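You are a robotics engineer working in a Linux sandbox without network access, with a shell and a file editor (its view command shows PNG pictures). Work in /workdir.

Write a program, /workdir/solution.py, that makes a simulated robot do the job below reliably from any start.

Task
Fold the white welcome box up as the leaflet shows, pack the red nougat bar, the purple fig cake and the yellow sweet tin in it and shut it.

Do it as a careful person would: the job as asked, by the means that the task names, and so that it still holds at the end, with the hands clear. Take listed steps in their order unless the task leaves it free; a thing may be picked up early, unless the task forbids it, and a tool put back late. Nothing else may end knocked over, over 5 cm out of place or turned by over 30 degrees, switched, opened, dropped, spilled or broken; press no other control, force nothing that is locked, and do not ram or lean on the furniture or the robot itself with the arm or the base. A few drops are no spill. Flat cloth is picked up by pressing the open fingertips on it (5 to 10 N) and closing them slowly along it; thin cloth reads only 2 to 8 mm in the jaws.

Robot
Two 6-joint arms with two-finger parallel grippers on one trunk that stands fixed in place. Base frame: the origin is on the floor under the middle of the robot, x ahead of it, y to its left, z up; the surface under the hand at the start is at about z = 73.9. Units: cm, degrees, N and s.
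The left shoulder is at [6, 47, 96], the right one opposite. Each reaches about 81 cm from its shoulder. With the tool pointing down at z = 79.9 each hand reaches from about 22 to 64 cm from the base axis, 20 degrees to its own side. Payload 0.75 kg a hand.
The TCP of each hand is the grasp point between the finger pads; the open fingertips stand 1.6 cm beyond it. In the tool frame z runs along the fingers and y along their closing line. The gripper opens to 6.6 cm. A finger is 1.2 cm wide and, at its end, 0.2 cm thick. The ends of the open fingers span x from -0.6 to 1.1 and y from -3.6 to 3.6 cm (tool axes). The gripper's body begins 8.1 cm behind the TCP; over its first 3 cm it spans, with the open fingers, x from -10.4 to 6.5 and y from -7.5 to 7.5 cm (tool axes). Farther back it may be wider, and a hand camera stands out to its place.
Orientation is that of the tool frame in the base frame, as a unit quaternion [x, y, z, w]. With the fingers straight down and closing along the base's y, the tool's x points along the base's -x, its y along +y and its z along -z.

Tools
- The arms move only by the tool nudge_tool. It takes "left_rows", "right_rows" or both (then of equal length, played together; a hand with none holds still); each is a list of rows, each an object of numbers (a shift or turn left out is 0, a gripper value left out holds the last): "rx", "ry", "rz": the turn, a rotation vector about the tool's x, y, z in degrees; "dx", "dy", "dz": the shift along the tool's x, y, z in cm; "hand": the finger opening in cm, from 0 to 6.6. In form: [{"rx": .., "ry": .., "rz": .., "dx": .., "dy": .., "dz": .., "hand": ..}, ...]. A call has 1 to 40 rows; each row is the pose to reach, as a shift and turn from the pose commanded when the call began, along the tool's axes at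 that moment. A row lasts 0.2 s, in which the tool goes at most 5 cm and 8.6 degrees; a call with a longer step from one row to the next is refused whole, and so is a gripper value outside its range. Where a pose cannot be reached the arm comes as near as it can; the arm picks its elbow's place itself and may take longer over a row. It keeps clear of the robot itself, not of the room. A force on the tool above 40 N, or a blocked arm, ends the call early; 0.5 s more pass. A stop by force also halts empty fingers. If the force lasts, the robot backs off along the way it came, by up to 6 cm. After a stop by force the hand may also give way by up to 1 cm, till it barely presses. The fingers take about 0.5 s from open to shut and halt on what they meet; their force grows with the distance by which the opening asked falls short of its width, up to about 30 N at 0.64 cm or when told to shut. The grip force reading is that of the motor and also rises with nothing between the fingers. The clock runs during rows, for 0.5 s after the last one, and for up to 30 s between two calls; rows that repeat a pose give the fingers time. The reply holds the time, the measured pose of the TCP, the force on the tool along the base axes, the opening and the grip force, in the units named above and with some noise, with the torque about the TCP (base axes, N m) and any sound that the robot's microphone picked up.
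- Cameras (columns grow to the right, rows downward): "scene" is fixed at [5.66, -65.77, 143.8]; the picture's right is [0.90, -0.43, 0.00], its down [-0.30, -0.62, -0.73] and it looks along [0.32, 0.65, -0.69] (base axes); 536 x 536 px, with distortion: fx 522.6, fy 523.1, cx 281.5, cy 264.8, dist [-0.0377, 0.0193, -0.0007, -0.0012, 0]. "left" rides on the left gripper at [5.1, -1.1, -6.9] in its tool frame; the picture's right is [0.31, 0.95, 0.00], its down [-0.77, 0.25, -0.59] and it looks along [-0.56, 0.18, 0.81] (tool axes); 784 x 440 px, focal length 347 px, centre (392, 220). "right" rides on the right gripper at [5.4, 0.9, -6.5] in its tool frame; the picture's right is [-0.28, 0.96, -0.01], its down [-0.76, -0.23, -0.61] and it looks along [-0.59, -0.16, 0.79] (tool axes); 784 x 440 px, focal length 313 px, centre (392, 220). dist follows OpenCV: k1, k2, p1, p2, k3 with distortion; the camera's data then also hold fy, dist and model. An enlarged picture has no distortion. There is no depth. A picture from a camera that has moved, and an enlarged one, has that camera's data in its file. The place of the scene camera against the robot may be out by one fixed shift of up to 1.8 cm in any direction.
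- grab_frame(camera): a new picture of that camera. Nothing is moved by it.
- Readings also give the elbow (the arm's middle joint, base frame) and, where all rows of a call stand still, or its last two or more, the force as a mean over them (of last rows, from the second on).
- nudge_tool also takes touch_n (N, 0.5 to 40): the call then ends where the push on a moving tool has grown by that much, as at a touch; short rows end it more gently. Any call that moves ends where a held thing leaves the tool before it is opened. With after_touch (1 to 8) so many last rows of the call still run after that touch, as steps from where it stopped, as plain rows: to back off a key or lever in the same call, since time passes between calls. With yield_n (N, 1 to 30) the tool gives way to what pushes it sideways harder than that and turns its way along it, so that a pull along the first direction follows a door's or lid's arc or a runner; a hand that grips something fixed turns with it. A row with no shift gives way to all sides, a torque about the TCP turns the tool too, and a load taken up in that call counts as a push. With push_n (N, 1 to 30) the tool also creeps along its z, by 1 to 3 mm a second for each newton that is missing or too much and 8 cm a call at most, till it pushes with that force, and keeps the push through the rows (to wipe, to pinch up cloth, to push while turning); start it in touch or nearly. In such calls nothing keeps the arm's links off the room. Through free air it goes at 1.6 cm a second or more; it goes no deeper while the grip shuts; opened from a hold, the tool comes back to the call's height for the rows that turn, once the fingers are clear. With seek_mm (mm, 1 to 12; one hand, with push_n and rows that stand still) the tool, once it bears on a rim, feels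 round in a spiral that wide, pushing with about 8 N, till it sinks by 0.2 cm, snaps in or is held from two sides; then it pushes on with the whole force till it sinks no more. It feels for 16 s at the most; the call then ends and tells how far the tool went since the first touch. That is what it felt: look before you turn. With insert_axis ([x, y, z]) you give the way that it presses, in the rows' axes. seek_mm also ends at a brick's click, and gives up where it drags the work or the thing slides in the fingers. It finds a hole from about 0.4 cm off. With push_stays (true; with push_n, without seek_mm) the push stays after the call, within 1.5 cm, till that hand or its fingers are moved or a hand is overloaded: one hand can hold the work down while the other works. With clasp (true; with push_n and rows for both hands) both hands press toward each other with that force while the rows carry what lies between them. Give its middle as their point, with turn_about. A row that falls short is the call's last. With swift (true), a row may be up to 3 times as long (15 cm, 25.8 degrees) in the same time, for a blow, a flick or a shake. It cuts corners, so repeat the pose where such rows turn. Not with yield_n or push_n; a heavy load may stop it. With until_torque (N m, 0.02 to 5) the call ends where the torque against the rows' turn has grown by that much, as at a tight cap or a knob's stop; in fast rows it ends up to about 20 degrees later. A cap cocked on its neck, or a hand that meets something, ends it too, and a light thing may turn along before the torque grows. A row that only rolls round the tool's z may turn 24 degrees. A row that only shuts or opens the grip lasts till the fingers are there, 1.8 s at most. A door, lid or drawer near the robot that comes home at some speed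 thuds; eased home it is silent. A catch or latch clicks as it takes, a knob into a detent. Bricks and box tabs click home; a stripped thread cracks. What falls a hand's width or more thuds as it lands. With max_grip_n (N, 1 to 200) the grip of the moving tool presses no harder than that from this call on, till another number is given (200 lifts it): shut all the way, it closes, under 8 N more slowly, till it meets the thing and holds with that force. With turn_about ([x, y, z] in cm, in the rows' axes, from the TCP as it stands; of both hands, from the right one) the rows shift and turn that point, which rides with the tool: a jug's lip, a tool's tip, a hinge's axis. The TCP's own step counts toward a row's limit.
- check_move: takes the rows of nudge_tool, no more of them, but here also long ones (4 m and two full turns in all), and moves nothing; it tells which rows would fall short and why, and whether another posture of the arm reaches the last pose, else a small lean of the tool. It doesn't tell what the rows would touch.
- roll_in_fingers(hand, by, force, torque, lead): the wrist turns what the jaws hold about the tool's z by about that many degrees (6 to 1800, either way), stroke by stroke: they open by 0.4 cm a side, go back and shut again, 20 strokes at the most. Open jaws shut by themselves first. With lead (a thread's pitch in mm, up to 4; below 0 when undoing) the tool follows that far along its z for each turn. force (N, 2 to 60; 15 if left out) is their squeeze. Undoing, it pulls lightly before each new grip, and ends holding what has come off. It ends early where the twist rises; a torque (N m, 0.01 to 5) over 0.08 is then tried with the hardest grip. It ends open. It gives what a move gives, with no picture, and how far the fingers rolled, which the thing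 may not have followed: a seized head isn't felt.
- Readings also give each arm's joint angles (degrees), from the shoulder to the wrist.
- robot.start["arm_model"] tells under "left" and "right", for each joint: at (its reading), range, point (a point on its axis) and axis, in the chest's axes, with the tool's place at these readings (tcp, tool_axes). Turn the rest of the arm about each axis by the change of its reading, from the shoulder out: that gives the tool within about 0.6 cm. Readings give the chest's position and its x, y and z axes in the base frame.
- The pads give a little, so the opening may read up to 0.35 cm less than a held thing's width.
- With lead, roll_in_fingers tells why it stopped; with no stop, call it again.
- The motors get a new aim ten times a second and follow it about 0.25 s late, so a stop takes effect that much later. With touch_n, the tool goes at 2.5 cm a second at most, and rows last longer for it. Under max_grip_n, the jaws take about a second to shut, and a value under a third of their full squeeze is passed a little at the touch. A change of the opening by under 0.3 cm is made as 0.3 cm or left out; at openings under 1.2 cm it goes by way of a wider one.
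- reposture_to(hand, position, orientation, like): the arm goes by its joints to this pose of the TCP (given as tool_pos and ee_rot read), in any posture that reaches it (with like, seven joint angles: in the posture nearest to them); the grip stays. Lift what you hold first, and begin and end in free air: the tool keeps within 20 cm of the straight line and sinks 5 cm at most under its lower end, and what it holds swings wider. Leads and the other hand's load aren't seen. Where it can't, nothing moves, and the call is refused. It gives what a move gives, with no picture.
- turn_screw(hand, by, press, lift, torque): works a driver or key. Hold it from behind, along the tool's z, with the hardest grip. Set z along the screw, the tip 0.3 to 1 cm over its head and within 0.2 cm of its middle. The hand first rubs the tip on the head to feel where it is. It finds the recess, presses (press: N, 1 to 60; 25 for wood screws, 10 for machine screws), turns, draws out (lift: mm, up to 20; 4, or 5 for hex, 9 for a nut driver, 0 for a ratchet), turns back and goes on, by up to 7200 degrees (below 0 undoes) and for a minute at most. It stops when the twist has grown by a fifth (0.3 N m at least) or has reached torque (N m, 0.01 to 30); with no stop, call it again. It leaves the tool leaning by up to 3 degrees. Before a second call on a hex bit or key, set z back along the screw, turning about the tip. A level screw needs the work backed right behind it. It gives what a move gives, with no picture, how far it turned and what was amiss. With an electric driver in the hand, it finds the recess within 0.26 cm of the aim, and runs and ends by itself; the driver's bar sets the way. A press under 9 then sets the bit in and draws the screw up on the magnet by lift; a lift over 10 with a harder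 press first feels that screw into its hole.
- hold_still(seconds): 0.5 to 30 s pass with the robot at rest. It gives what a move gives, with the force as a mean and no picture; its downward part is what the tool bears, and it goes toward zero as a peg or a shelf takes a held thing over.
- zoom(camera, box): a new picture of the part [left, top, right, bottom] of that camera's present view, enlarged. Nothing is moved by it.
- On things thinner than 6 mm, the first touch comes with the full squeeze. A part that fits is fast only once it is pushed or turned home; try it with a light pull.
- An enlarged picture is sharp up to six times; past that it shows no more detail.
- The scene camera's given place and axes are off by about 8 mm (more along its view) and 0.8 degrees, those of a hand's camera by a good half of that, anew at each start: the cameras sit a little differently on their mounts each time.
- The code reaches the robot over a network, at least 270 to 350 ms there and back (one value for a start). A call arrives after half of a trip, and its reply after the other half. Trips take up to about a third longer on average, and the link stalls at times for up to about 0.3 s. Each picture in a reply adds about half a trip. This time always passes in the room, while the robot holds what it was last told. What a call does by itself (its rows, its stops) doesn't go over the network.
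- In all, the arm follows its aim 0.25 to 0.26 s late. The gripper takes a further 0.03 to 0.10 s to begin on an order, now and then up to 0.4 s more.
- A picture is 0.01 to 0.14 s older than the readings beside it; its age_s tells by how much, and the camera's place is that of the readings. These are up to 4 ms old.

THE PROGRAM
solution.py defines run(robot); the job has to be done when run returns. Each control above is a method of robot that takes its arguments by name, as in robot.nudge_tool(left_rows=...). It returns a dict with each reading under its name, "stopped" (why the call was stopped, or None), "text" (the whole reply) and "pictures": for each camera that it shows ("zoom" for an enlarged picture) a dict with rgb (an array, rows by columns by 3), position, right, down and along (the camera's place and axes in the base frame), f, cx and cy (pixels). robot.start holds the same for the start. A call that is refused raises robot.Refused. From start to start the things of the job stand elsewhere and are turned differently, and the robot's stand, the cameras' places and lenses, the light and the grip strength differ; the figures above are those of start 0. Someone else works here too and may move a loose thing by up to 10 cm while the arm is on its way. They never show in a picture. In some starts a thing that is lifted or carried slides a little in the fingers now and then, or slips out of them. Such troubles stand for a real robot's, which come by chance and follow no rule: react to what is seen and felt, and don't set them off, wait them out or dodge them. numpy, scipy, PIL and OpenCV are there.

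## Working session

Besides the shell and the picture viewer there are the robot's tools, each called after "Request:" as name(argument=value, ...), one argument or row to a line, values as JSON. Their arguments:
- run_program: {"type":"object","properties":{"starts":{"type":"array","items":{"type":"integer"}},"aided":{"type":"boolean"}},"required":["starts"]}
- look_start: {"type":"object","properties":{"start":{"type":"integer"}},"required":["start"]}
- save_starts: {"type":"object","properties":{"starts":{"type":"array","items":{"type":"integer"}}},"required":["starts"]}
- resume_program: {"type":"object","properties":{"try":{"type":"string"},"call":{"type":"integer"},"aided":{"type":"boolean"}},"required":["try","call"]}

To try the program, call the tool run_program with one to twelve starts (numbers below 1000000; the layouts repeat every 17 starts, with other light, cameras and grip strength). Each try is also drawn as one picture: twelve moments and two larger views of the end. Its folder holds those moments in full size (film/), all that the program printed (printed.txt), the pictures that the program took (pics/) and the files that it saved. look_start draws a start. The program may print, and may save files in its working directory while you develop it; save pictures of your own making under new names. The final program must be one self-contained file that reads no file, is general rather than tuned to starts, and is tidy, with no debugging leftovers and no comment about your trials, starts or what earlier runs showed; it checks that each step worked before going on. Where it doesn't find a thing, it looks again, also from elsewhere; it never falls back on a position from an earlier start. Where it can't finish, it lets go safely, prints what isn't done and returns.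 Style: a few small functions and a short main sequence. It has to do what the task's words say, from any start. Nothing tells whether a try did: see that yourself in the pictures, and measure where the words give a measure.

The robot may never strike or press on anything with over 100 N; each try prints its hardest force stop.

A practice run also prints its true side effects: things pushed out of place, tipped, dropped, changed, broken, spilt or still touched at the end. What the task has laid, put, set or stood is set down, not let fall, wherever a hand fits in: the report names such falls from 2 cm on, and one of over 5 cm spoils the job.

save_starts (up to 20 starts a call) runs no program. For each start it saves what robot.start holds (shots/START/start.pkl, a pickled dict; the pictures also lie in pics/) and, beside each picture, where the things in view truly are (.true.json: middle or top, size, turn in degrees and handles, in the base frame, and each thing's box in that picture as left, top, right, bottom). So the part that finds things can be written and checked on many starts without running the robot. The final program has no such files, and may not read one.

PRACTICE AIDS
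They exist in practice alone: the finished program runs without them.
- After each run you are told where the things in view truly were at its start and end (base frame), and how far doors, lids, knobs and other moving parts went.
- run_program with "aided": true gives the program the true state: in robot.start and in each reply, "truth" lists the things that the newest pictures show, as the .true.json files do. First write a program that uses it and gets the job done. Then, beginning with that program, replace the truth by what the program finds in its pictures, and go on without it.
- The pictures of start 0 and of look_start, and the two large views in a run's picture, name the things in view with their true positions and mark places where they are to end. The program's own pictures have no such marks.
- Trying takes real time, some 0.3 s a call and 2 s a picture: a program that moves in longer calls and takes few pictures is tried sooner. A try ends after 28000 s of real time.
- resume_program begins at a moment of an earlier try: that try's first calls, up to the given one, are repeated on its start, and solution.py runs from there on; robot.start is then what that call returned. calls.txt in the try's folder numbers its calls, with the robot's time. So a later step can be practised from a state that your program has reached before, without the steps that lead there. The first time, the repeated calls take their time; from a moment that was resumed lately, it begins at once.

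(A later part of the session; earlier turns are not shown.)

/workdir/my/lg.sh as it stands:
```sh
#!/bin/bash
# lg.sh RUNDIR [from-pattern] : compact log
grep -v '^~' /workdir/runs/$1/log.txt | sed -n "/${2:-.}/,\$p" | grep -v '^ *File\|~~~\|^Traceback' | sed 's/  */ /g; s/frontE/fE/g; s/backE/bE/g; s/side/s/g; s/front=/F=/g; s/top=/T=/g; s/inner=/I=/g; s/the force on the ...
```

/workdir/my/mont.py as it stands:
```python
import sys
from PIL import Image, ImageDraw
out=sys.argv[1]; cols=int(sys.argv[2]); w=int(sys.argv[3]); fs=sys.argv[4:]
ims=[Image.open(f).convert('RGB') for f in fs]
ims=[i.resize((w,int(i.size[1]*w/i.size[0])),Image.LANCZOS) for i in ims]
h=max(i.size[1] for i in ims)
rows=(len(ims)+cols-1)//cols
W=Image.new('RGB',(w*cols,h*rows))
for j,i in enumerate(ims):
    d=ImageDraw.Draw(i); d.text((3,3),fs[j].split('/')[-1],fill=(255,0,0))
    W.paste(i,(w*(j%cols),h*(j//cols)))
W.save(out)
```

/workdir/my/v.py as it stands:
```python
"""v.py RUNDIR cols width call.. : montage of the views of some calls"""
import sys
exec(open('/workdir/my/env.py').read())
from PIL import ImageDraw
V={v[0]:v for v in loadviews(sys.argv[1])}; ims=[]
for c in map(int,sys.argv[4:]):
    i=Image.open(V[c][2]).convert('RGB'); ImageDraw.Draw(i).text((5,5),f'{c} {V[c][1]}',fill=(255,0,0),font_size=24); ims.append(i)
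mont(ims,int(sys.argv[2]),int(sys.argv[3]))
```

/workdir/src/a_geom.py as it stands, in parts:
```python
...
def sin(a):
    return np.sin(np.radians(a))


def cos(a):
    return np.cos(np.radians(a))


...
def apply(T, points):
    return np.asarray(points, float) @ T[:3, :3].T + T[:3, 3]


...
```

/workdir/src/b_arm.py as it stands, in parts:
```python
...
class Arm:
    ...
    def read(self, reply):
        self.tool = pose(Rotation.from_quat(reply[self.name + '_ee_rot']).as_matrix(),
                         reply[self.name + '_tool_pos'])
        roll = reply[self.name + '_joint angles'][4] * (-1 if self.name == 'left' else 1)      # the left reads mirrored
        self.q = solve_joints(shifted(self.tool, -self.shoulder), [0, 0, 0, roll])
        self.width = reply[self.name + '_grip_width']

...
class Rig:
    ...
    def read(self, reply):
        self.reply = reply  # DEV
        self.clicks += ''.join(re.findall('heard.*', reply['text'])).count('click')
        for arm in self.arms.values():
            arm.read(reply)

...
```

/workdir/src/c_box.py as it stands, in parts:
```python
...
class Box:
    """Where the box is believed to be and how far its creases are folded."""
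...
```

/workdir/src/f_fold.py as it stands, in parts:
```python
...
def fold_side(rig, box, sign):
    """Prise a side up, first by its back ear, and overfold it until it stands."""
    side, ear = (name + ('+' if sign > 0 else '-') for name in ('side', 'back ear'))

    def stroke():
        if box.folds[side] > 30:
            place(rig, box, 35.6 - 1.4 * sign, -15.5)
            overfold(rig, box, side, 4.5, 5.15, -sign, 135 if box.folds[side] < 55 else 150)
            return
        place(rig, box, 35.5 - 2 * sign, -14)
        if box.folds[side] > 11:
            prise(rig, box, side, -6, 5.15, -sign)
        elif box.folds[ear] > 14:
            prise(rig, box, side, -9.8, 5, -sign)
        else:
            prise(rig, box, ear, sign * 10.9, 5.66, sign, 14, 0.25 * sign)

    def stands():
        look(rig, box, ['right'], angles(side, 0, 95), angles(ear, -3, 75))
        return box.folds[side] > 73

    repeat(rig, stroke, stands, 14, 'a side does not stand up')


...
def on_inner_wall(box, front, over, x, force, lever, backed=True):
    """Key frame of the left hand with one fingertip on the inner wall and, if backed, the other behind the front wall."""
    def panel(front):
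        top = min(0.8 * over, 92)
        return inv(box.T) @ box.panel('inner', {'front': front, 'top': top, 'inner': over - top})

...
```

```bash
cd /workdir && for s in 12 10 4 6 7 0 13; do echo "== $s"; W=400 my/lg.sh 072_start$s 'CHECKPOINT 2' | sed '/CHECKPOINT 3/,$d' | grep '^ see.*F=' | sed 's/ s+=.*//' | cut -c1-90 | head -4 ; done; for s in 12 10 4 8 3 2 9; do W=400 my/lg.sh 071_start$s 'CHECKPOINT 2' | grep '^ see.*F=' | sed 's/ s+=.*//' | cut -c1-90 | head -1 ; done; W=400 my/lg.sh 072_start4 'CHECKPOINT 2' | sed '/CHECKPOINT 3/,$d' | grep -A7 '^squeeze' | head -9
```

```text
== 12
 see #394 0.66 [34.94 -10.94] -0.9 err [0.9 -0.] F=44 T=21/17 I=20
 see #442 0.74 [35.97 -5.26] -0.1 err [1. -0.3] F=54 T=47/39 I=61/70
 see #486 0.73 [35.21 -5.81] -2.1 err [0.9 -0.2] F=54 T=45/38 I=61/71
 see #532 0.74 [35.17 -6.16] -2.5 err [1. -0.2] F=54/52 T=48/39 I=60/71
== 10
 see #387 0.71 [35.03 -10.88] 0.2 err [0.8 -0.2] F=48/45 T=14/30 I=13/2
 see #435 0.67 [34.66 -7.39] -4.1 err [0.9 -0.3] F=41/38 T=17/37 I=16/0
 see #458 0.67 [34.56 -10.76] -3.7 err [0.8 -0.3] F=42/39 T=22/39 I=14/2
 see #500 0.56 [34.77 -3.54] -5.0 err [0.8 -0.2] F=89 T=97/89 I=94/91
== 4
 see #378 0.71 [34.98 -10.76] 0.2 err [0.3 0.1] F=44 T=23/18 I=19
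 see #426 0.58 [35.05 -4.01] 0.6 err [0.3 0.1] F=88 T=95/88 I=96/91
== 6
 see #379 0.74 [35.2 -10.94] 0.5 err [0.5 -0.1] F=45 T=16/30 I=16/2
 see #423 0.63 [33.93 -3.78] 0.1 err [0.5 -0.2] F=88 T=96/93 I=95/86
== 7
 see #392 0.78 [34.77 -11.14] -2.2 err [-0.2 -0.3] F=48/45 T=13/28 I=13/2
 see #434 0.62 [34.76 -3.7] -2.1 err [-0.2 -0.3] F=83/89 T=90 I=98/88
== 0
 see #385 0.73 [34.8 -11.02] -1.7 err [0.6 -0.1] F=45 T=17/29 I=16/2
 see #433 0.10 [37.95 -3.1] -6.2 err [4. 7.4] F=56/19 T=53/43 I=36/2
 see #433 0.15 [44.44 10.87] -28.3 err [10.4 21.4] F=64/19 T=65/43 I=40/2
 see #437 0.15 [35.41 -5.] 7.0 err [1.4 5.5] F=65/19 T=39/43 I=26/2
== 13
 see #368 0.73 [34.64 -10.86] -1.6 err [0. -0.4] F=48/45 T=16/29 I=10/1
 see #416 0.13 [37.48 -3.85] 8.1 err [1.5 7.1] F=82/20 T=92/42 I=91/2
 see #416 0.65 [36.18 -11.22] 2.1 err [0.2 -0.3] F=24/20 T=16/42 I=8/2
 see #439 0.70 [35.06 -11.46] 2.5 err [0.2 -0.4] F=35/29 T=28/43 I=20/1
 see #386 0.71 [34.92 -10.95] -0.1 err [0.9 -0.] F=46 T=22/15 I=16/26
 see #423 0.67 [34.77 -10.88] 1.5 err [0.9 -0.2] F=47 T=23/15 I=15/26
 see #391 0.67 [34.94 -10.85] 0.4 err [0.1 0.1] F=47 T=14/30 I=6/2
 see #412 0.78 [34.79 -10.75] -1.2 err [0.9 -0.6] F=44 T=20/29 I=14/2
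 see #378 0.75 [35. -11.12] -1.6 err [0.8 -0.1] F=45 T=18/29 I=16/2
 see #399 0.76 [34.56 -10.8] -0.6 err [-0.1 -0.4] F=44 T=18/30 I=17/2
 see #417 0.70 [34.72 -10.82] -1.8 err [0.6 -0.3] F=46 T=29/16 I=8/24
squeeze F=90 T=68 I=112 s+=92 s-=92 fE+=90 fE-=90 bE+=77 bE-=77 [34.9, -4.5, 73.6] 0.0 l [0.14 0.26 -0.07] [-12 16 5] 0.84 r [0.31 -0.24 -0.28] [-3 -2 21] 3.97
press F=90 T=69 I=111 s+=92 s-=92 fE+=90 fE-=90 bE+=71 bE-=67 [34.8, -4.6, 73.6] 0.0 l [0.12 0.12 -0.09] [-8 10 3] 0.87 r [0.03 -0.02 0.13] [0 0 26] 0.0
work F=90 T=69 I=109 s+=92 s-=92 fE+=90 fE-=90 bE+=71 bE-=67 [34.8, -4.6, 73.6] 0.0 l [0.09 0.07 -0.12] [-7 8 2] 0.99 r [0.01 -0.05 0.12] [1 -1 28] 0.0
work F=90 T=70 I=109 s+=92 s-=92 fE+=90 fE-=90 bE+=71 bE-=67 [34.8, -4.6, 73.6] 0.0 l [0.12 0.07 -0.12] [-9 11 1] 0.99 r [-0.01 -0.06 0.12] [0 -1 28] 0.0
work F=90 T=69 I=109 s+=88 s-=92 fE+=90 fE-=90 bE+=71 bE-=67 [34.8, -4.6, 73.6] 0.0 l [0.12 0.07 -0.12] [-4 6 2] 0.99 r [-0.02 -0.1 0.1] [0 0 30] 0.0
 !! 414 heard: click, click
let go F=91 T=88 I=91 s+=89 s-=90 fE+=90 fE-=91 bE+=71 bE-=67 [34.8, -4.6, 73.6] 0.0 l [0.07 0.19 -0.31] [-1 1 -5] 2.96 r [-0.02 -0.25 -0.07] [0 1 26] 0.0
 see #426 0.58 [35.05 -4.01] 0.6 err [0.3 0.1] F=88 T=95/88 I=96/91 s+=89 fE+=101/90 bE+=91/89 s-=90 fE-=95/90 bE-=88/85
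```

```bash
cd /workdir && grep -n '^roll\|see #39\|see #38' runs/072_start10/log.txt | head -4 | cut -c1-260; awk '$1>392 && $1<412 {printf "%s%s ", $1, substr($2,1,1)}' runs/072_start10/views.txt; echo; python3 my/v.py runs/072_start10 2 600 $(awk '$1>394 && $1<412 {print $1}' runs/072_start10/views.txt | head -2)
```

```text
164:  see #387 0.71 [ 35.03 -10.88] 0.2 err [ 0.8 -0.2] front=48/45 top=14/30 inner=13/2 side+=75 frontE+=90 side-=75 frontE-=90
166:  see #393 0.90 [34.93 -4.  ] 1.9 err [ 0.8 -0.2] top=14/29 inner=13/1
167:roll front=32 top=44 inner=0 side+=92 side-=92 frontE+=90 frontE-=90 backE+=101 backE-=98 [34.4, -4.4, 73.2] 0.0 l [ 0.62  0.97 -0.45] [-7 14  9] 5.98 r [ 0.29 -0.25 -0.23] [-4 -4 22] 3.09
168:roll front=29 top=44 inner=0 side+=92 side-=92 frontE+=90 frontE-=90 backE+=114 backE-=105 [34.6, -5.3, 73.2] -2.0 l [ 1.16  1.68 -0.74] [-6 14  7] 4.32 r [ 0.39 -0.35 -0.29] [-3 -3 20] 3.33
393r 401l 403l 405l 407l 409l 411l 
```

View /workdir/my/m.png

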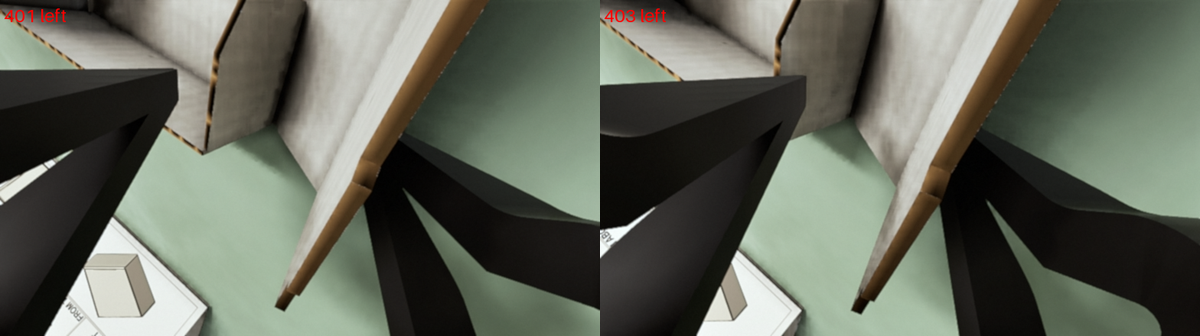

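```bash
cd /workdir && cat > my/t2.py <<'E'
exec(open('/workdir/my/env.py').read())
box=Box(np.eye(4))
for F,h,Ft,T,I in ((48,32,45,29,1),(44,41,44,17,20),(45,32,45,29,1)):
  for lever in (2.1,3.15):
    k=on_inner_wall(box,F-14,h-5,5,0,lever)
    e=apply(box.panel('inner',dict(front=Ft,top=T,inner=I)),[5,19.54,-.15])
    print(F,h,lever,'inner tip',apply(k.T,[0,-k.grip/2,0]),'outer',apply(k.T,[0,k.grip/2,0]),'edge',e)
E
python3 my/t2.py; for s in 10 12 0 13 6 7 4; do n=$(grep -B1 -m1 '^roll' runs/072_start$s/log.txt | head -1 | sed 's/.*#\([0-9]*\).*/\1/'); grep -B1 -m1 '^roll' runs/072_start$s/log.txt | cut -c1-110; awk -v n=$n '$1>n && $1<n+10 && $2==0 {print $1,$3,$4,$5,$6,$7,$8,"err",$21,$22,$23}' runs/072_start$s/servo.txt; done
```

```text
48 32 2.1 inner tip [ 5.   14.47  5.17] outer [ 5.   18.35  2.45] edge [ 5.   13.92  9.15]
48 32 3.15 inner tip [ 5.   14.98  6.08] outer [ 5.   19.33  3.03] edge [ 5.   13.92  9.15]
44 41 2.1 inner tip [ 5.   14.47  4.98] outer [ 5.   18.72  2.  ] edge [ 5.   13.6   9.16]
44 41 3.15 inner tip [ 5.   14.9   5.94] outer [ 5.   19.77  2.53] edge [ 5.   13.6   9.16]
45 32 2.1 inner tip [ 5.   14.73  4.85] outer [ 5.   18.61  2.14] edge [ 5.   13.92  9.15]
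45 32 3.15 inner tip [ 5.   15.29  5.75] outer [ 5.   19.64  2.7 ] edge [ 5.   13.92  9.15]
  see #393 0.90 [34.93 -4.  ] 1.9 err [ 0.8 -0.2] top=14/29 inner=13/1
roll front=32 top=44 inner=0 side+=92 side-=92 frontE+=90 frontE-=90 backE+=101 backE-=98 [34.4, -4.4, 73.2] 0
399 -32.313 31.903 109.609 -64.529 34.203 17.875 err -0.049 -0.337 0.562
  see #400 0.73 [35.12 -4.32] 0.3 err [ 1.  -0.2] 
roll front=60 top=41 inner=73 side+=92 side-=92 frontE+=89 frontE-=89 backE+=72 backE-=79 [34.1, -4.1, 73.5] 0
406 -31.487 33.172 107.571 -65.406 35.882 17.613 err -0.054 -0.224 0.38
  see #391 0.80 [35.08 -3.91] -1.2 err [ 0.7 -0.3] top=17/28 inner=16/1
roll front=24 top=52 inner=1 side+=92 side-=92 frontE+=90 frontE-=90 backE+=86 backE-=91 [34.3, -4.5, 74.0] -4
397 -31.705 32.753 106.568 -59.937 34.958 15.183 err 0.094 -0.595 0.886
  see #374 0.83 [35.03 -4.23] -1.2 err [ 0.1 -0.4] top=16/28 inner=10/1
roll front=25 top=49 inner=1 side+=91 side-=92 frontE+=89 frontE-=90 backE+=98 backE-=89 [35.8, -4.4, 74.3] -3
380 -32.856 32.746 105.098 -55.326 36.066 12.532 err 0.056 -0.338 0.608
  see #385 0.82 [34.89 -4.18] 1.8 err [ 0.6 -0.2] top=16/29 inner=16/1
roll front=83 top=69 inner=7 side+=92 side-=92 frontE+=91 frontE-=90 backE+=78 backE-=90 [34.1, -4.0, 73.9] 2.
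391 -33.548 31.53 109.502 -61.328 32.881 14.125 err 0.163 0.058 0.081
  see #398 0.89 [35.01 -4.  ] -1.4 err [-0.2 -0.3] top=13/28 inner=13/2
roll front=83 top=69 inner=8 side+=87 side-=88 frontE+=89 frontE-=89 backE+=91 backE-=91 [35.3, -3.7, 74.4] -1
404 -30.686 33.058 104.174 -58.235 38.171 16.116 err -0.02 -0.244 0.526
  see #384 0.82 [35.13 -4.26] -0.2 err [0.2 0. ] 
roll front=90 top=50 inner=35 side+=92 side-=92 frontE+=90 frontE-=90 backE+=80 backE-=78 [34.9, -4.3, 73.6] 0
390 -31.179 34.13 105.378 -63.127 35.713 19.925 err 0.047 -0.202 0.048
```

```bash
cd /workdir && for s in 072_start4 072_start7 072_start6 071_start3 071_start9; do echo "== $s"; W=400 my/lg.sh $s 'CHECKPOINT 2' | grep '^roll' | sed 's/bE+=.*\] [-0-9.]* l / l /; s/ r \[.*//' | tail -5 ; done; echo; W=400 my/lg.sh 072_start10 'CHECKPOINT 2' | sed '/CHECKPOINT 3/,$d' | grep -v 'held thing\|CHECKP\|^ see' | sed 's/bE+=.*\] [-0-9.]* l / l /; s/ r \[.*//' | tail -11; echo;  W=400 my/lg.sh 072_start12 'CHECKPOINT 2' | sed '/CHECKPOINT 3/,$d' | grep -v 'held thing\|CHECKP\|^ see' | sed 's/bE+=.*\] [-0-9.]* l / l /; s/ r \[.*//' | tail -9
```

```text
== 072_start4
roll F=90 T=50 I=35 s+=92 s-=92 fE+=90 fE-=90  l [-0.07 0.25 -0.19] [-9 9 8] 5.16
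roll F=90 T=66 I=38 s+=92 s-=92 fE+=90 fE-=90  l [-0.01 0.16 -0.08] [-8 8 9] 3.65
roll F=90 T=68 I=46 s+=92 s-=92 fE+=90 fE-=90  l [0.11 -0.16 0.25] [-7 6 12] 3.68
roll F=90 T=69 I=66 s+=92 s-=92 fE+=90 fE-=90  l [0.13 -0.03 0.27] [-8 8 8] 3.07
rolled F=90 T=69 I=88 s+=92 s-=92 fE+=90 fE-=90  l [0.31 0.14 0.07] [-10 13 6] 2.84
== 072_start7
roll F=83 T=69 I=8 s+=87 s-=88 fE+=89 fE-=89  l [-0.11 -0.11 -0.02] [-5 7 6] 5.85
roll F=84 T=84 I=11 s+=87 s-=88 fE+=96 fE-=89  l [-0.08 -0.14 -0.07] [-6 6 7] 4.18
roll F=86 T=85 I=14 s+=89 s-=89 fE+=99 fE-=89  l [-0.06 -0.32 0.53] [-7 6 14] 3.74
roll F=91 T=83 I=28 s+=92 s-=89 fE+=103 fE-=93  l [0.03 -0.4 1.07] [-10 10 17] 3.26
rolled F=90 T=98 I=58 s+=91 s-=90 fE+=90 fE-=91  l [0.21 -0.19 0.16] [-7 8 4] 2.79
== 072_start6
roll F=83 T=69 I=7 s+=92 s-=92 fE+=91 fE-=90  l [-0. 0.15 -0.06] [-5 6 7] 5.88
roll F=78 T=94 I=10 s+=92 s-=92 fE+=91 fE-=90  l [0. 0.43 -0.41] [-7 7 8] 4.12
roll F=79 T=90 I=18 s+=92 s-=92 fE+=91 fE-=90  l [0.21 0.14 0.31] [-7 9 16] 3.7
roll F=85 T=66 I=72 s+=92 s-=92 fE+=90 fE-=90  l [0.21 0.09 0.02] [-3 4 7] 3.2
rolled F=88 T=76 I=83 s+=92 s-=92 fE+=90 fE-=90  l [0.26 0.06 0.13] [-7 10 6] 2.76
== 071_start3
roll F=90 T=70 I=10 s+=89 s-=90 fE+=90 fE-=90  l [-0.09 -0.05 -0.06] [-7 8 6] 6.01
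roll F=90 T=89 I=9 s+=89 s-=90 fE+=90 fE-=90  l [-0.02 -0. 0.02] [-5 4 6] 5.11
roll F=90 T=98 I=17 s+=90 s-=91 fE+=90 fE-=90  l [0.3 -0.01 0.34] [-7 5 6] 4.0
roll F=90 T=98 I=41 s+=90 s-=91 fE+=90 fE-=90  l [0.38 0.02 0.4] [-8 8 6] 2.74
rolled F=90 T=98 I=59 s+=90 s-=91 fE+=90 fE-=90  l [0.38 -0.14 0.49] [-7 10 4] 1.87
== 071_start9
roll F=90 T=38 I=51 s+=92 s-=88 fE+=90 fE-=90  l [-0.16 -0.04 0.05] [-8 8 7] 5.82
roll F=90 T=54 I=55 s+=92 s-=88 fE+=90 fE-=90  l [-0.18 -0.16 0.19] [-8 6 7] 4.89
roll F=89 T=64 I=63 s+=92 s-=88 fE+=90 fE-=90  l [0.07 -0.17 0.28] [-9 7 6] 3.81
roll F=90 T=70 I=80 s+=92 s-=88 fE+=90 fE-=90  l [0.13 -0.03 0.23] [-8 8 5] 2.52
rolled F=89 T=72 I=99 s+=92 s-=89 fE+=90 fE-=90  l [0.18 0.05 0.1] [-8 11 2] 1.41

let go F=46 T=35 I=-0 s+=74 s-=58 fE+=102 fE-=149  l [0.22 -0.34 0.28] [0 0 1] 3.03
roll F=86 T=74 I=6 s+=92 s-=92 fE+=90 fE-=92  l [-0.21 -0.19 -0.24] [-6 6 7] 5.54
roll F=82 T=83 I=15 s+=92 s-=92 fE+=90 fE-=92  l [-0.05 0.1 -0.05] [-10 10 12] 3.94
roll F=83 T=90 I=21 s+=92 s-=92 fE+=90 fE-=92  l [0.06 -0.1 0.16] [-3 5 12] 3.67
roll F=85 T=79 I=52 s+=92 s-=92 fE+=90 fE-=90  l [0.16 -0.05 0.31] [-7 7 10] 3.26
rolled F=88 T=79 I=78 s+=92 s-=92 fE+=90 fE-=90  l [0.35 -0.06 0.23] [-8 9 7] 2.89
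squeeze F=90 T=70 I=110 s+=92 s-=92 fE+=90 fE-=90  l [0.33 0.14 0.14] [-10 12 4] 0.85
 !! 486 heard: click, click
press F=90 T=80 I=100 s+=89 s-=89 fE+=90 fE-=90  l [0.05 -0.28 0.01] [-9 10 3] 0.88
let go F=90 T=88 I=91 s+=89 s-=89 fE+=90 fE-=90  l [0.04 -0.17 -0.17] [8 -10 -6] 2.99
press F=90 T=90 I=89 s+=89 s-=89 fE+=90 fE-=90  l [-0.08 0.26 -0.05] [8 -5 -1] 6.6

rolled F=89 T=48 I=111 s+=92 s-=92 fE+=90 fE-=90  l [0.11 0.07 0.] [-3 4 4] 2.85
squeeze F=90 T=59 I=120 s+=91 s-=92 fE+=90 fE-=90  l [-0.11 0.03 -0.07] [-9 10 2] 0.82
press F=90 T=67 I=113 s+=91 s-=92 fE+=90 fE-=90  l [0.03 0.05 -0.09] [-8 8 2] 0.87
work F=90 T=69 I=109 s+=88 s-=92 fE+=90 fE-=90  l [0.05 0.03 -0.04] [-5 6 2] 0.98
work F=90 T=70 I=110 s+=88 s-=92 fE+=90 fE-=90  l [0.08 -0.03 0.07] [-6 7 3] 0.89
 !! 711 heard: click, click
work F=90 T=87 I=94 s+=89 s-=92 fE+=90 fE-=90  l [0.07 -0.04 0.06] [-6 8 3] 0.9
let go F=90 T=89 I=91 s+=89 s-=92 fE+=90 fE-=90  l [0.12 -0.07 0.04] [9 -10 -7] 3.0
press F=91 T=89 I=91 s+=89 s-=92 fE+=90 fE-=90  l [-0.15 -0.13 -0.05] [8 -6 -1] 6.6
```

```bash
cd /workdir; awk '$1>176 && $1<186 {printf "%s%s ", $1, substr($2,1,1)}' runs/072_start14/views.txt; awk '$1>225 && $1<235 {printf "%s%s ", $1, substr($2,1,1)}' runs/072_start11/views.txt; python3 my/v.py runs/072_start14 2 600 $(awk '$1>176 && $1<186 {print $1}' runs/072_start14/views.txt | head -2); cp my/m.png my/m1.png; python3 my/v.py runs/072_start11 2 600 $(awk '$1>225 && $1<235 {print $1}' runs/072_start11/views.txt | head -2); cp my/m.png my/m2.png; python3 my/mont.py my/m.png 1 1200 my/m1.png my/m2.png
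```

```text
179r 181r 184r 228r 230r 233r 
```

View /workdir/my/m.png

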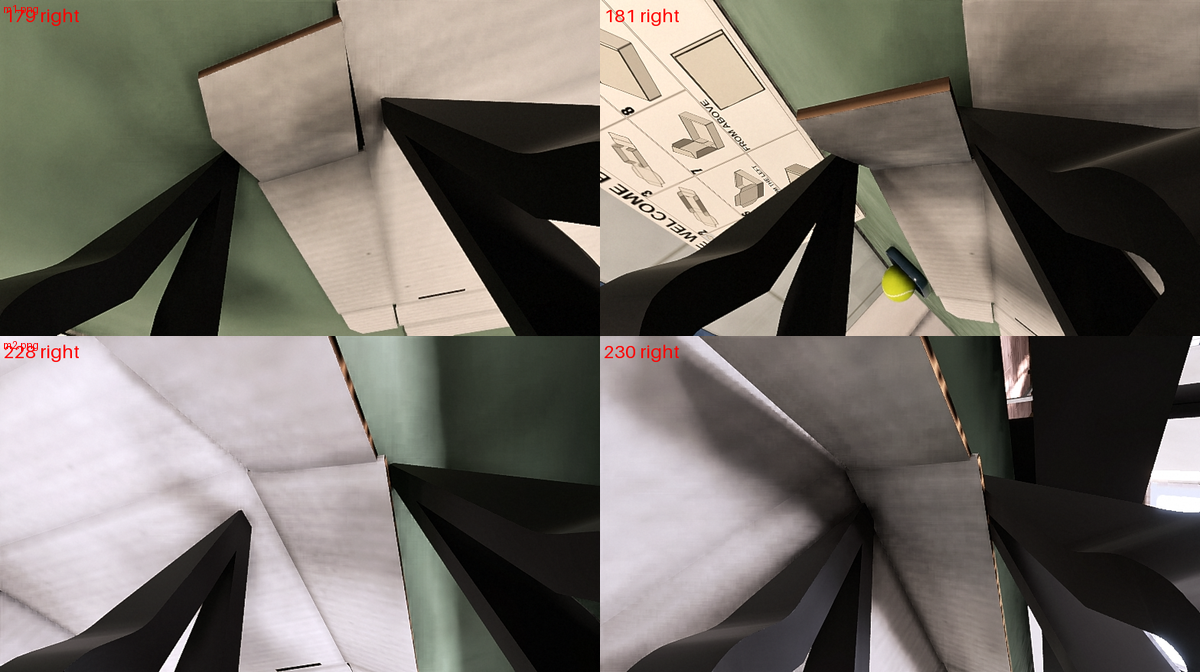

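```bash
cd /workdir && python3 my/v.py runs/072_start14 1 600 184; cp my/m.png my/m1.png; python3 my/v.py runs/072_start11 1 600 233; cp my/m.png my/m2.png; python3 my/mont.py my/m.png 2 600 my/m1.png my/m2.png; for r in runs/071_* runs/072_*; do echo -n "${r:5}: "; grep '^prise' $r/log.txt | sed 's/prise \(.*\) \[.*\] w \([0-9.]*\) [0-9.]* .*=/\1 \2 /; s/back ear/e/; s/side/s/; s/wing/w/; s/flap/f/; s/prise \(.*\) \[.*\] w \([0-9.]*\).*/\1 \2 ?/' | tr '\n' '|' | cut -c1-200; echo; done
```

```text
071_start0: 
071_start10: e+ 3.4 8|e+ 5.68 64|s+ 4.45 39|s+ 4.59 66|s- 5.0 57|s- 4.15 87|

071_start12: e+ 5.73 54|s+ 4.5 43|s+ 4.45 70|e- 5.61 54|s- 5.09 57|s- 4.14 94|

071_start2: e+ 5.52 53|s+ 1.68 2|s+ 4.5 54|s+ 4.17 77|e- 5.61 54|s- 5.22 60|s- 3.57 95|w+ 0.0 0|w+ 3.78 69|w- 4.23 80|f 4.08 79|

071_start3: e+ 5.54 52|s+ 4.54 42|s+ 4.43 71|e- 5.62 54|s- 5.11 58|s- 3.64 95|w+ 3.82 70|w- 4.1 80|f 4.0 83|

071_start4: e+ 5.65 53|s+ 4.52 42|s+ 4.47 69|s- 5.16 58|s- 3.94 95|w+ 3.94 57|w+ 2.93 91|w- 4.12 82|f 4.06 82|

071_start8: e+ 5.6 52|s+ 4.54 35|s+ 4.59 66|e- 5.63 54|s- 5.18 58|s- 3.53 95|w+ 3.75 70|w- 4.2 80|f 4.09 80|

071_start9: e+ 5.7 54|s+ 4.53 44|s+ 4.35 72|e- 5.64 54|s- 4.98 54|s- 4.29 85|w+ 3.96 75|w- 4.14 81|f 4.08 80|

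072_start0: e+ 5.52 52|s+ 4.52 43|s+ 4.46 70|e- 5.56 52|s- 5.16 57|s- 4.14 94|

072_start10: e+ 5.64 54|s+ 4.49 38|s+ 4.56 66|e- 5.64 54|s- 5.07 59|s- 3.84 95|w+ 3.77 69|w- 4.11 82|f 4.08 80|

072_start11: e+ 5.47 52|s+ 4.5 35|s+ 4.58 66|e- 5.54 54|s- 5.15 58|s- 4.11 79|

072_start12: s+ 4.53 50|s+ 4.19 77|e- 5.6 54|s- 5.12 57|s- 4.15 88|w+ 0.0 8|w+ 3.82 70|w- 4.15 83|f 4.09 80|

072_start13: e+ 5.68 53|s+ 4.47 32|s+ 4.73 60|s+ 3.97 82|e- 5.6 54|s- 5.1 57|s- 4.0 95|

072_start14: e+ 5.62 52|s+ 4.46 35|

072_start4: e+ 5.63 53|s+ 4.49 44|s+ 4.41 71|e- 5.63 54|s- 5.13 59|s- 3.86 95|w+ 3.97 56|w+ 3.13 87|w- 4.12 83|f 4.03 82|

072_start6: e+ 5.7 53|s+ 4.52 50|s+ 4.22 76|e- 5.7 54|s- 5.16 60|s- 4.01 94|w+ 3.98 57|w+ 2.82 92|w- 4.16 83|f 4.03 82|

072_start7: e+ 5.51 53|s+ 0.0 10|s+ 4.49 59|s+ 3.94 82|s- 5.13 57|s- 3.91 95|w+ 3.77 69|w- 4.11 82|f 4.08 80|
```

View /workdir/my/m.png

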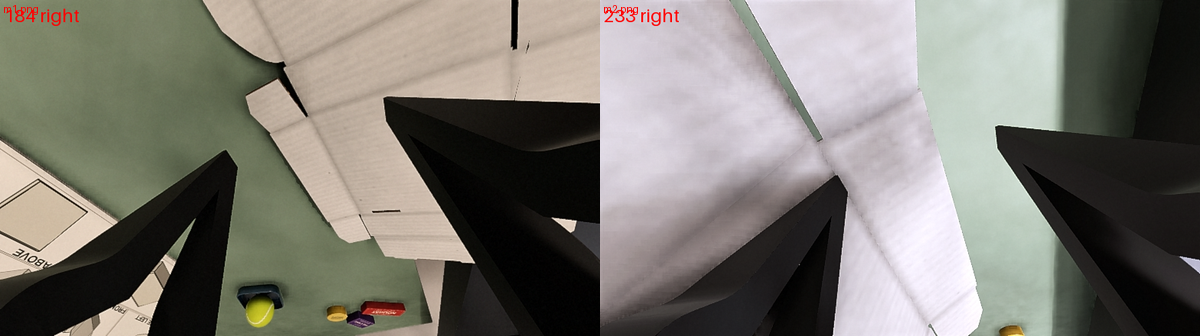

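```bash
cd /workdir && W=140 my/lg.sh 072_start6 'CHECKPOINT 3' | sed '/CHECKPOINT 5/,$d' | sed 's/ \[.*err \[[^]]*\]//'; python3 - <<'E'
import pickle
for r in ('072_start6','072_start10','072_start4','071_start8'):
    f=open(f'/workdir/runs/{r}/tracks.pkl','rb'); o=[]
    try:
        while 1:
            n,_,_,_,t,b=pickle.load(f)
            if t.get('wing+',0)>70 and (not o or abs(o[-1][1]-t['wing+'])>1): o.append((n,t['wing+'],t.get('wing-'),t.get('flap'),t.get('back')))
    except EOFError: print(r,o)
E
```

```text
CHECKPOINT 3 call 436 time 1049.2
 see #441 0.70 
prise wing+ [0.13 -0.26 -0.07] w 3.98 6.7 wing+=57
 see #451 0.67 wing+=23
 see #457 0.71 wing+=26
 see #462 0.70 
prise wing+ [0.12 -0.23 -0.06] w 2.82 6.5 wing+=92
 see #472 0.68 wing+=46
over wing+ 140 wing+=149 1.62 [3.5, 0.5, 25.9]
 see #479 0.67 wing+=81
over wing+ 176 wing+=172 2.39 [-4.7, -3.7, 22.0]
 see #486 0.70 wing+=98
 see #492 0.69 wing+=99
 see #497 0.59 
prise wing- [-0.09 -0.01 0.] w 4.16 6.8 wing-=83
 see #507 0.58 wing-=39
over wing- 140 wing-=153 1.16 [-19.2, -10.3, 29.3]
 see #514 0.50 wing-=83
over wing- 176 wing-=172 2.56 [4.8, 2.3, 24.6]
 see #521 0.47 wing-=102
 see #527 0.54 wing+=98/87 wing-=99
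 see #532 0.52 
prise flap [0.56 0.01 -0.03] w 4.03 6.5 flap=82
 see #544 0.51 flap=40
over flap 106 flap=106 3.0 [-13.3, -8.6, 23.2]
 see #553 0.50 flap=56
 see #559 0.48 flap=55 wing+=98/87
CHECKPOINT 4 call 559 time 1377.9
 see #568 0.55 wing+=98/87
lid up back=90 lid=14
 see #589 0.59 back=30 lid=5/-0 wing+=98/87
072_start6 [(492, 99.0, 1.2, 1.2, None), (527, 86.6, 98.7, 1.3, -0.0), (671, 82.0, 98.5, 65.0, None), (698, 79.4, 98.5, 67.0, 46.1)]
072_start10 [(548, 97.5, 1.0, 1.3, None), (583, 87.0, 98.8, 1.3, -0.0)]
072_start4 [(495, 98.6, 1.0, 1.3, None), (530, 90.9, 97.8, 1.3, -0.0)]
071_start8 [(519, 97.7, 0.8, 1.4, None), (554, 90.9, 97.9, 1.3, -0.0)]
```

```bash
cd /workdir && python3 my/dry.py 4 4 | awk '!s[$0]++' | grep 'body'; cat > my/t2.py <<'E'
import numpy as np
s=lambda a:np.sin(np.radians(a)); c=lambda a:np.cos(np.radians(a))
def need(tilt,back,w):
    # rail outline (lower end) in lid coords: distance from working crease, height
    P=[(back+S*s(tilt)+(Y-w/2)*c(tilt), .15+S*c(tilt)-(Y-w/2)*s(tilt)) for S in np.linspace(8.9,11.3,9) for Y in np.linspace(3,7.5,19)]
    P=np.array(P); dx=P[:,0]-15.36; r=np.hypot(dx,P[:,1]); a=np.degrees(np.arctan2(P[:,1],dx))
    return a[r<4.6].min() if (r<4.6).any() else 180
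def over(low,top,roll,cap):
    L=4.43; back=min(6.6-L*c(low)-.6,cap); o=180
    for a in np.linspace(low,top,30):
        if a<90+roll:
            t=np.interp(a,[low,max(low+15,85),90+roll],[0,min(7*back,.7*roll),roll]); w=L*s(90+t-a)+back*c(t)
        else:
            x,y=back+back*s(roll)*c(a),back*s(roll)*s(a); t,w=np.degrees(np.arctan2(y,x)),np.hypot(x,y)
        o=min(o,need(t,back,w))
    return round(back,1),round(o)
print('prise',need(52,1.7,4.2),need(52,0,4.2))
for a in ((39,140,45,4.1),(39,140,40,4.1),(39,140,45,2),(39,130,38,4.1),(83,176,33,5.7),(83,176,30,5.7),(83,176,28,5.7),(70,176,33,5.7),(70,176,30,5.7)): print(a,over(*a))
E
python3 my/t2.py
```

```text
crease_lid>crease_lid_panel>take_front>travel l 17 body=2.1top 
crease_lid>crease_lid_panel>take_front l 12 body=2.1top 
crease_lid>crease_lid_panel>prise l 4 body=2.1top 
crease_lid>crease_lid_panel>prise rl 12 body=2.1top 
crease_lid>crease_lid_panel>prise r 25 table=1.7 plat=1.4 body=1.7lid 
crease_lid>crease_lid_panel>prise r 22 table=1.7 plat=1.4 body=1.7lid 
crease_lid>crease_lid_panel>overfold r 23 table=1.8 body=1.9lid 
crease_lid>crease_lid_panel>overfold r 22 table=1.8 body=1.9lid 
crease_lid>crease_lid_panel>leave_front l 7 body=2.1top 
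crease_lid>crease_lid_panel>take_front>travel l 20 body=2.1top 
crease_lid>crease_lid_panel>take_front l 15 body=2.1top 
crease_lid>crease_lid_panel>prise rl 13 body=2.1top 
crease_lid>crease_lid_panel>prise r 16 table=1.7 leaf=0.8 body=1.3wing+ 
crease_lid>crease_lid_panel>prise r 15 table=1.7 leaf=0.8 body=1.1wing+ 
crease_lid>crease_lid_panel>overfold r 20 table=1.8 leaf=1.3 body=0.1wing+ 
crease_lid>crease_lid_panel>overfold r 27 body=0.8wing+ 
crease_lid>crease_lid_panel>overfold r 23 body=0.8wing+ 
crease_lid>crease_lid_panel>take_front l 11 body=2.1top 
crease_lid>crease_lid_panel>prise r 16 table=1.6 body=0.8wing- 
crease_lid>crease_lid_panel>prise r 15 table=1.6 body=0.8wing- 
crease_lid>crease_lid_panel>overfold r 15 body=2.0wing- 
prise 116.64613543305657 137.13489118461374
(39, 140, 45, 4.1) (np.float64(2.6), 92)
(39, 140, 40, 4.1) (np.float64(2.6), 99)
(39, 140, 45, 2) (2, 99)
(39, 130, 38, 4.1) (np.float64(2.6), 106)
(83, 176, 33, 5.7) (np.float64(5.5), 180)
(83, 176, 30, 5.7) (np.float64(5.5), 180)
(83, 176, 28, 5.7) (np.float64(5.5), 180)
(70, 176, 33, 5.7) (np.float64(4.5), 180)
(70, 176, 30, 5.7) (np.float64(4.5), 180)
```

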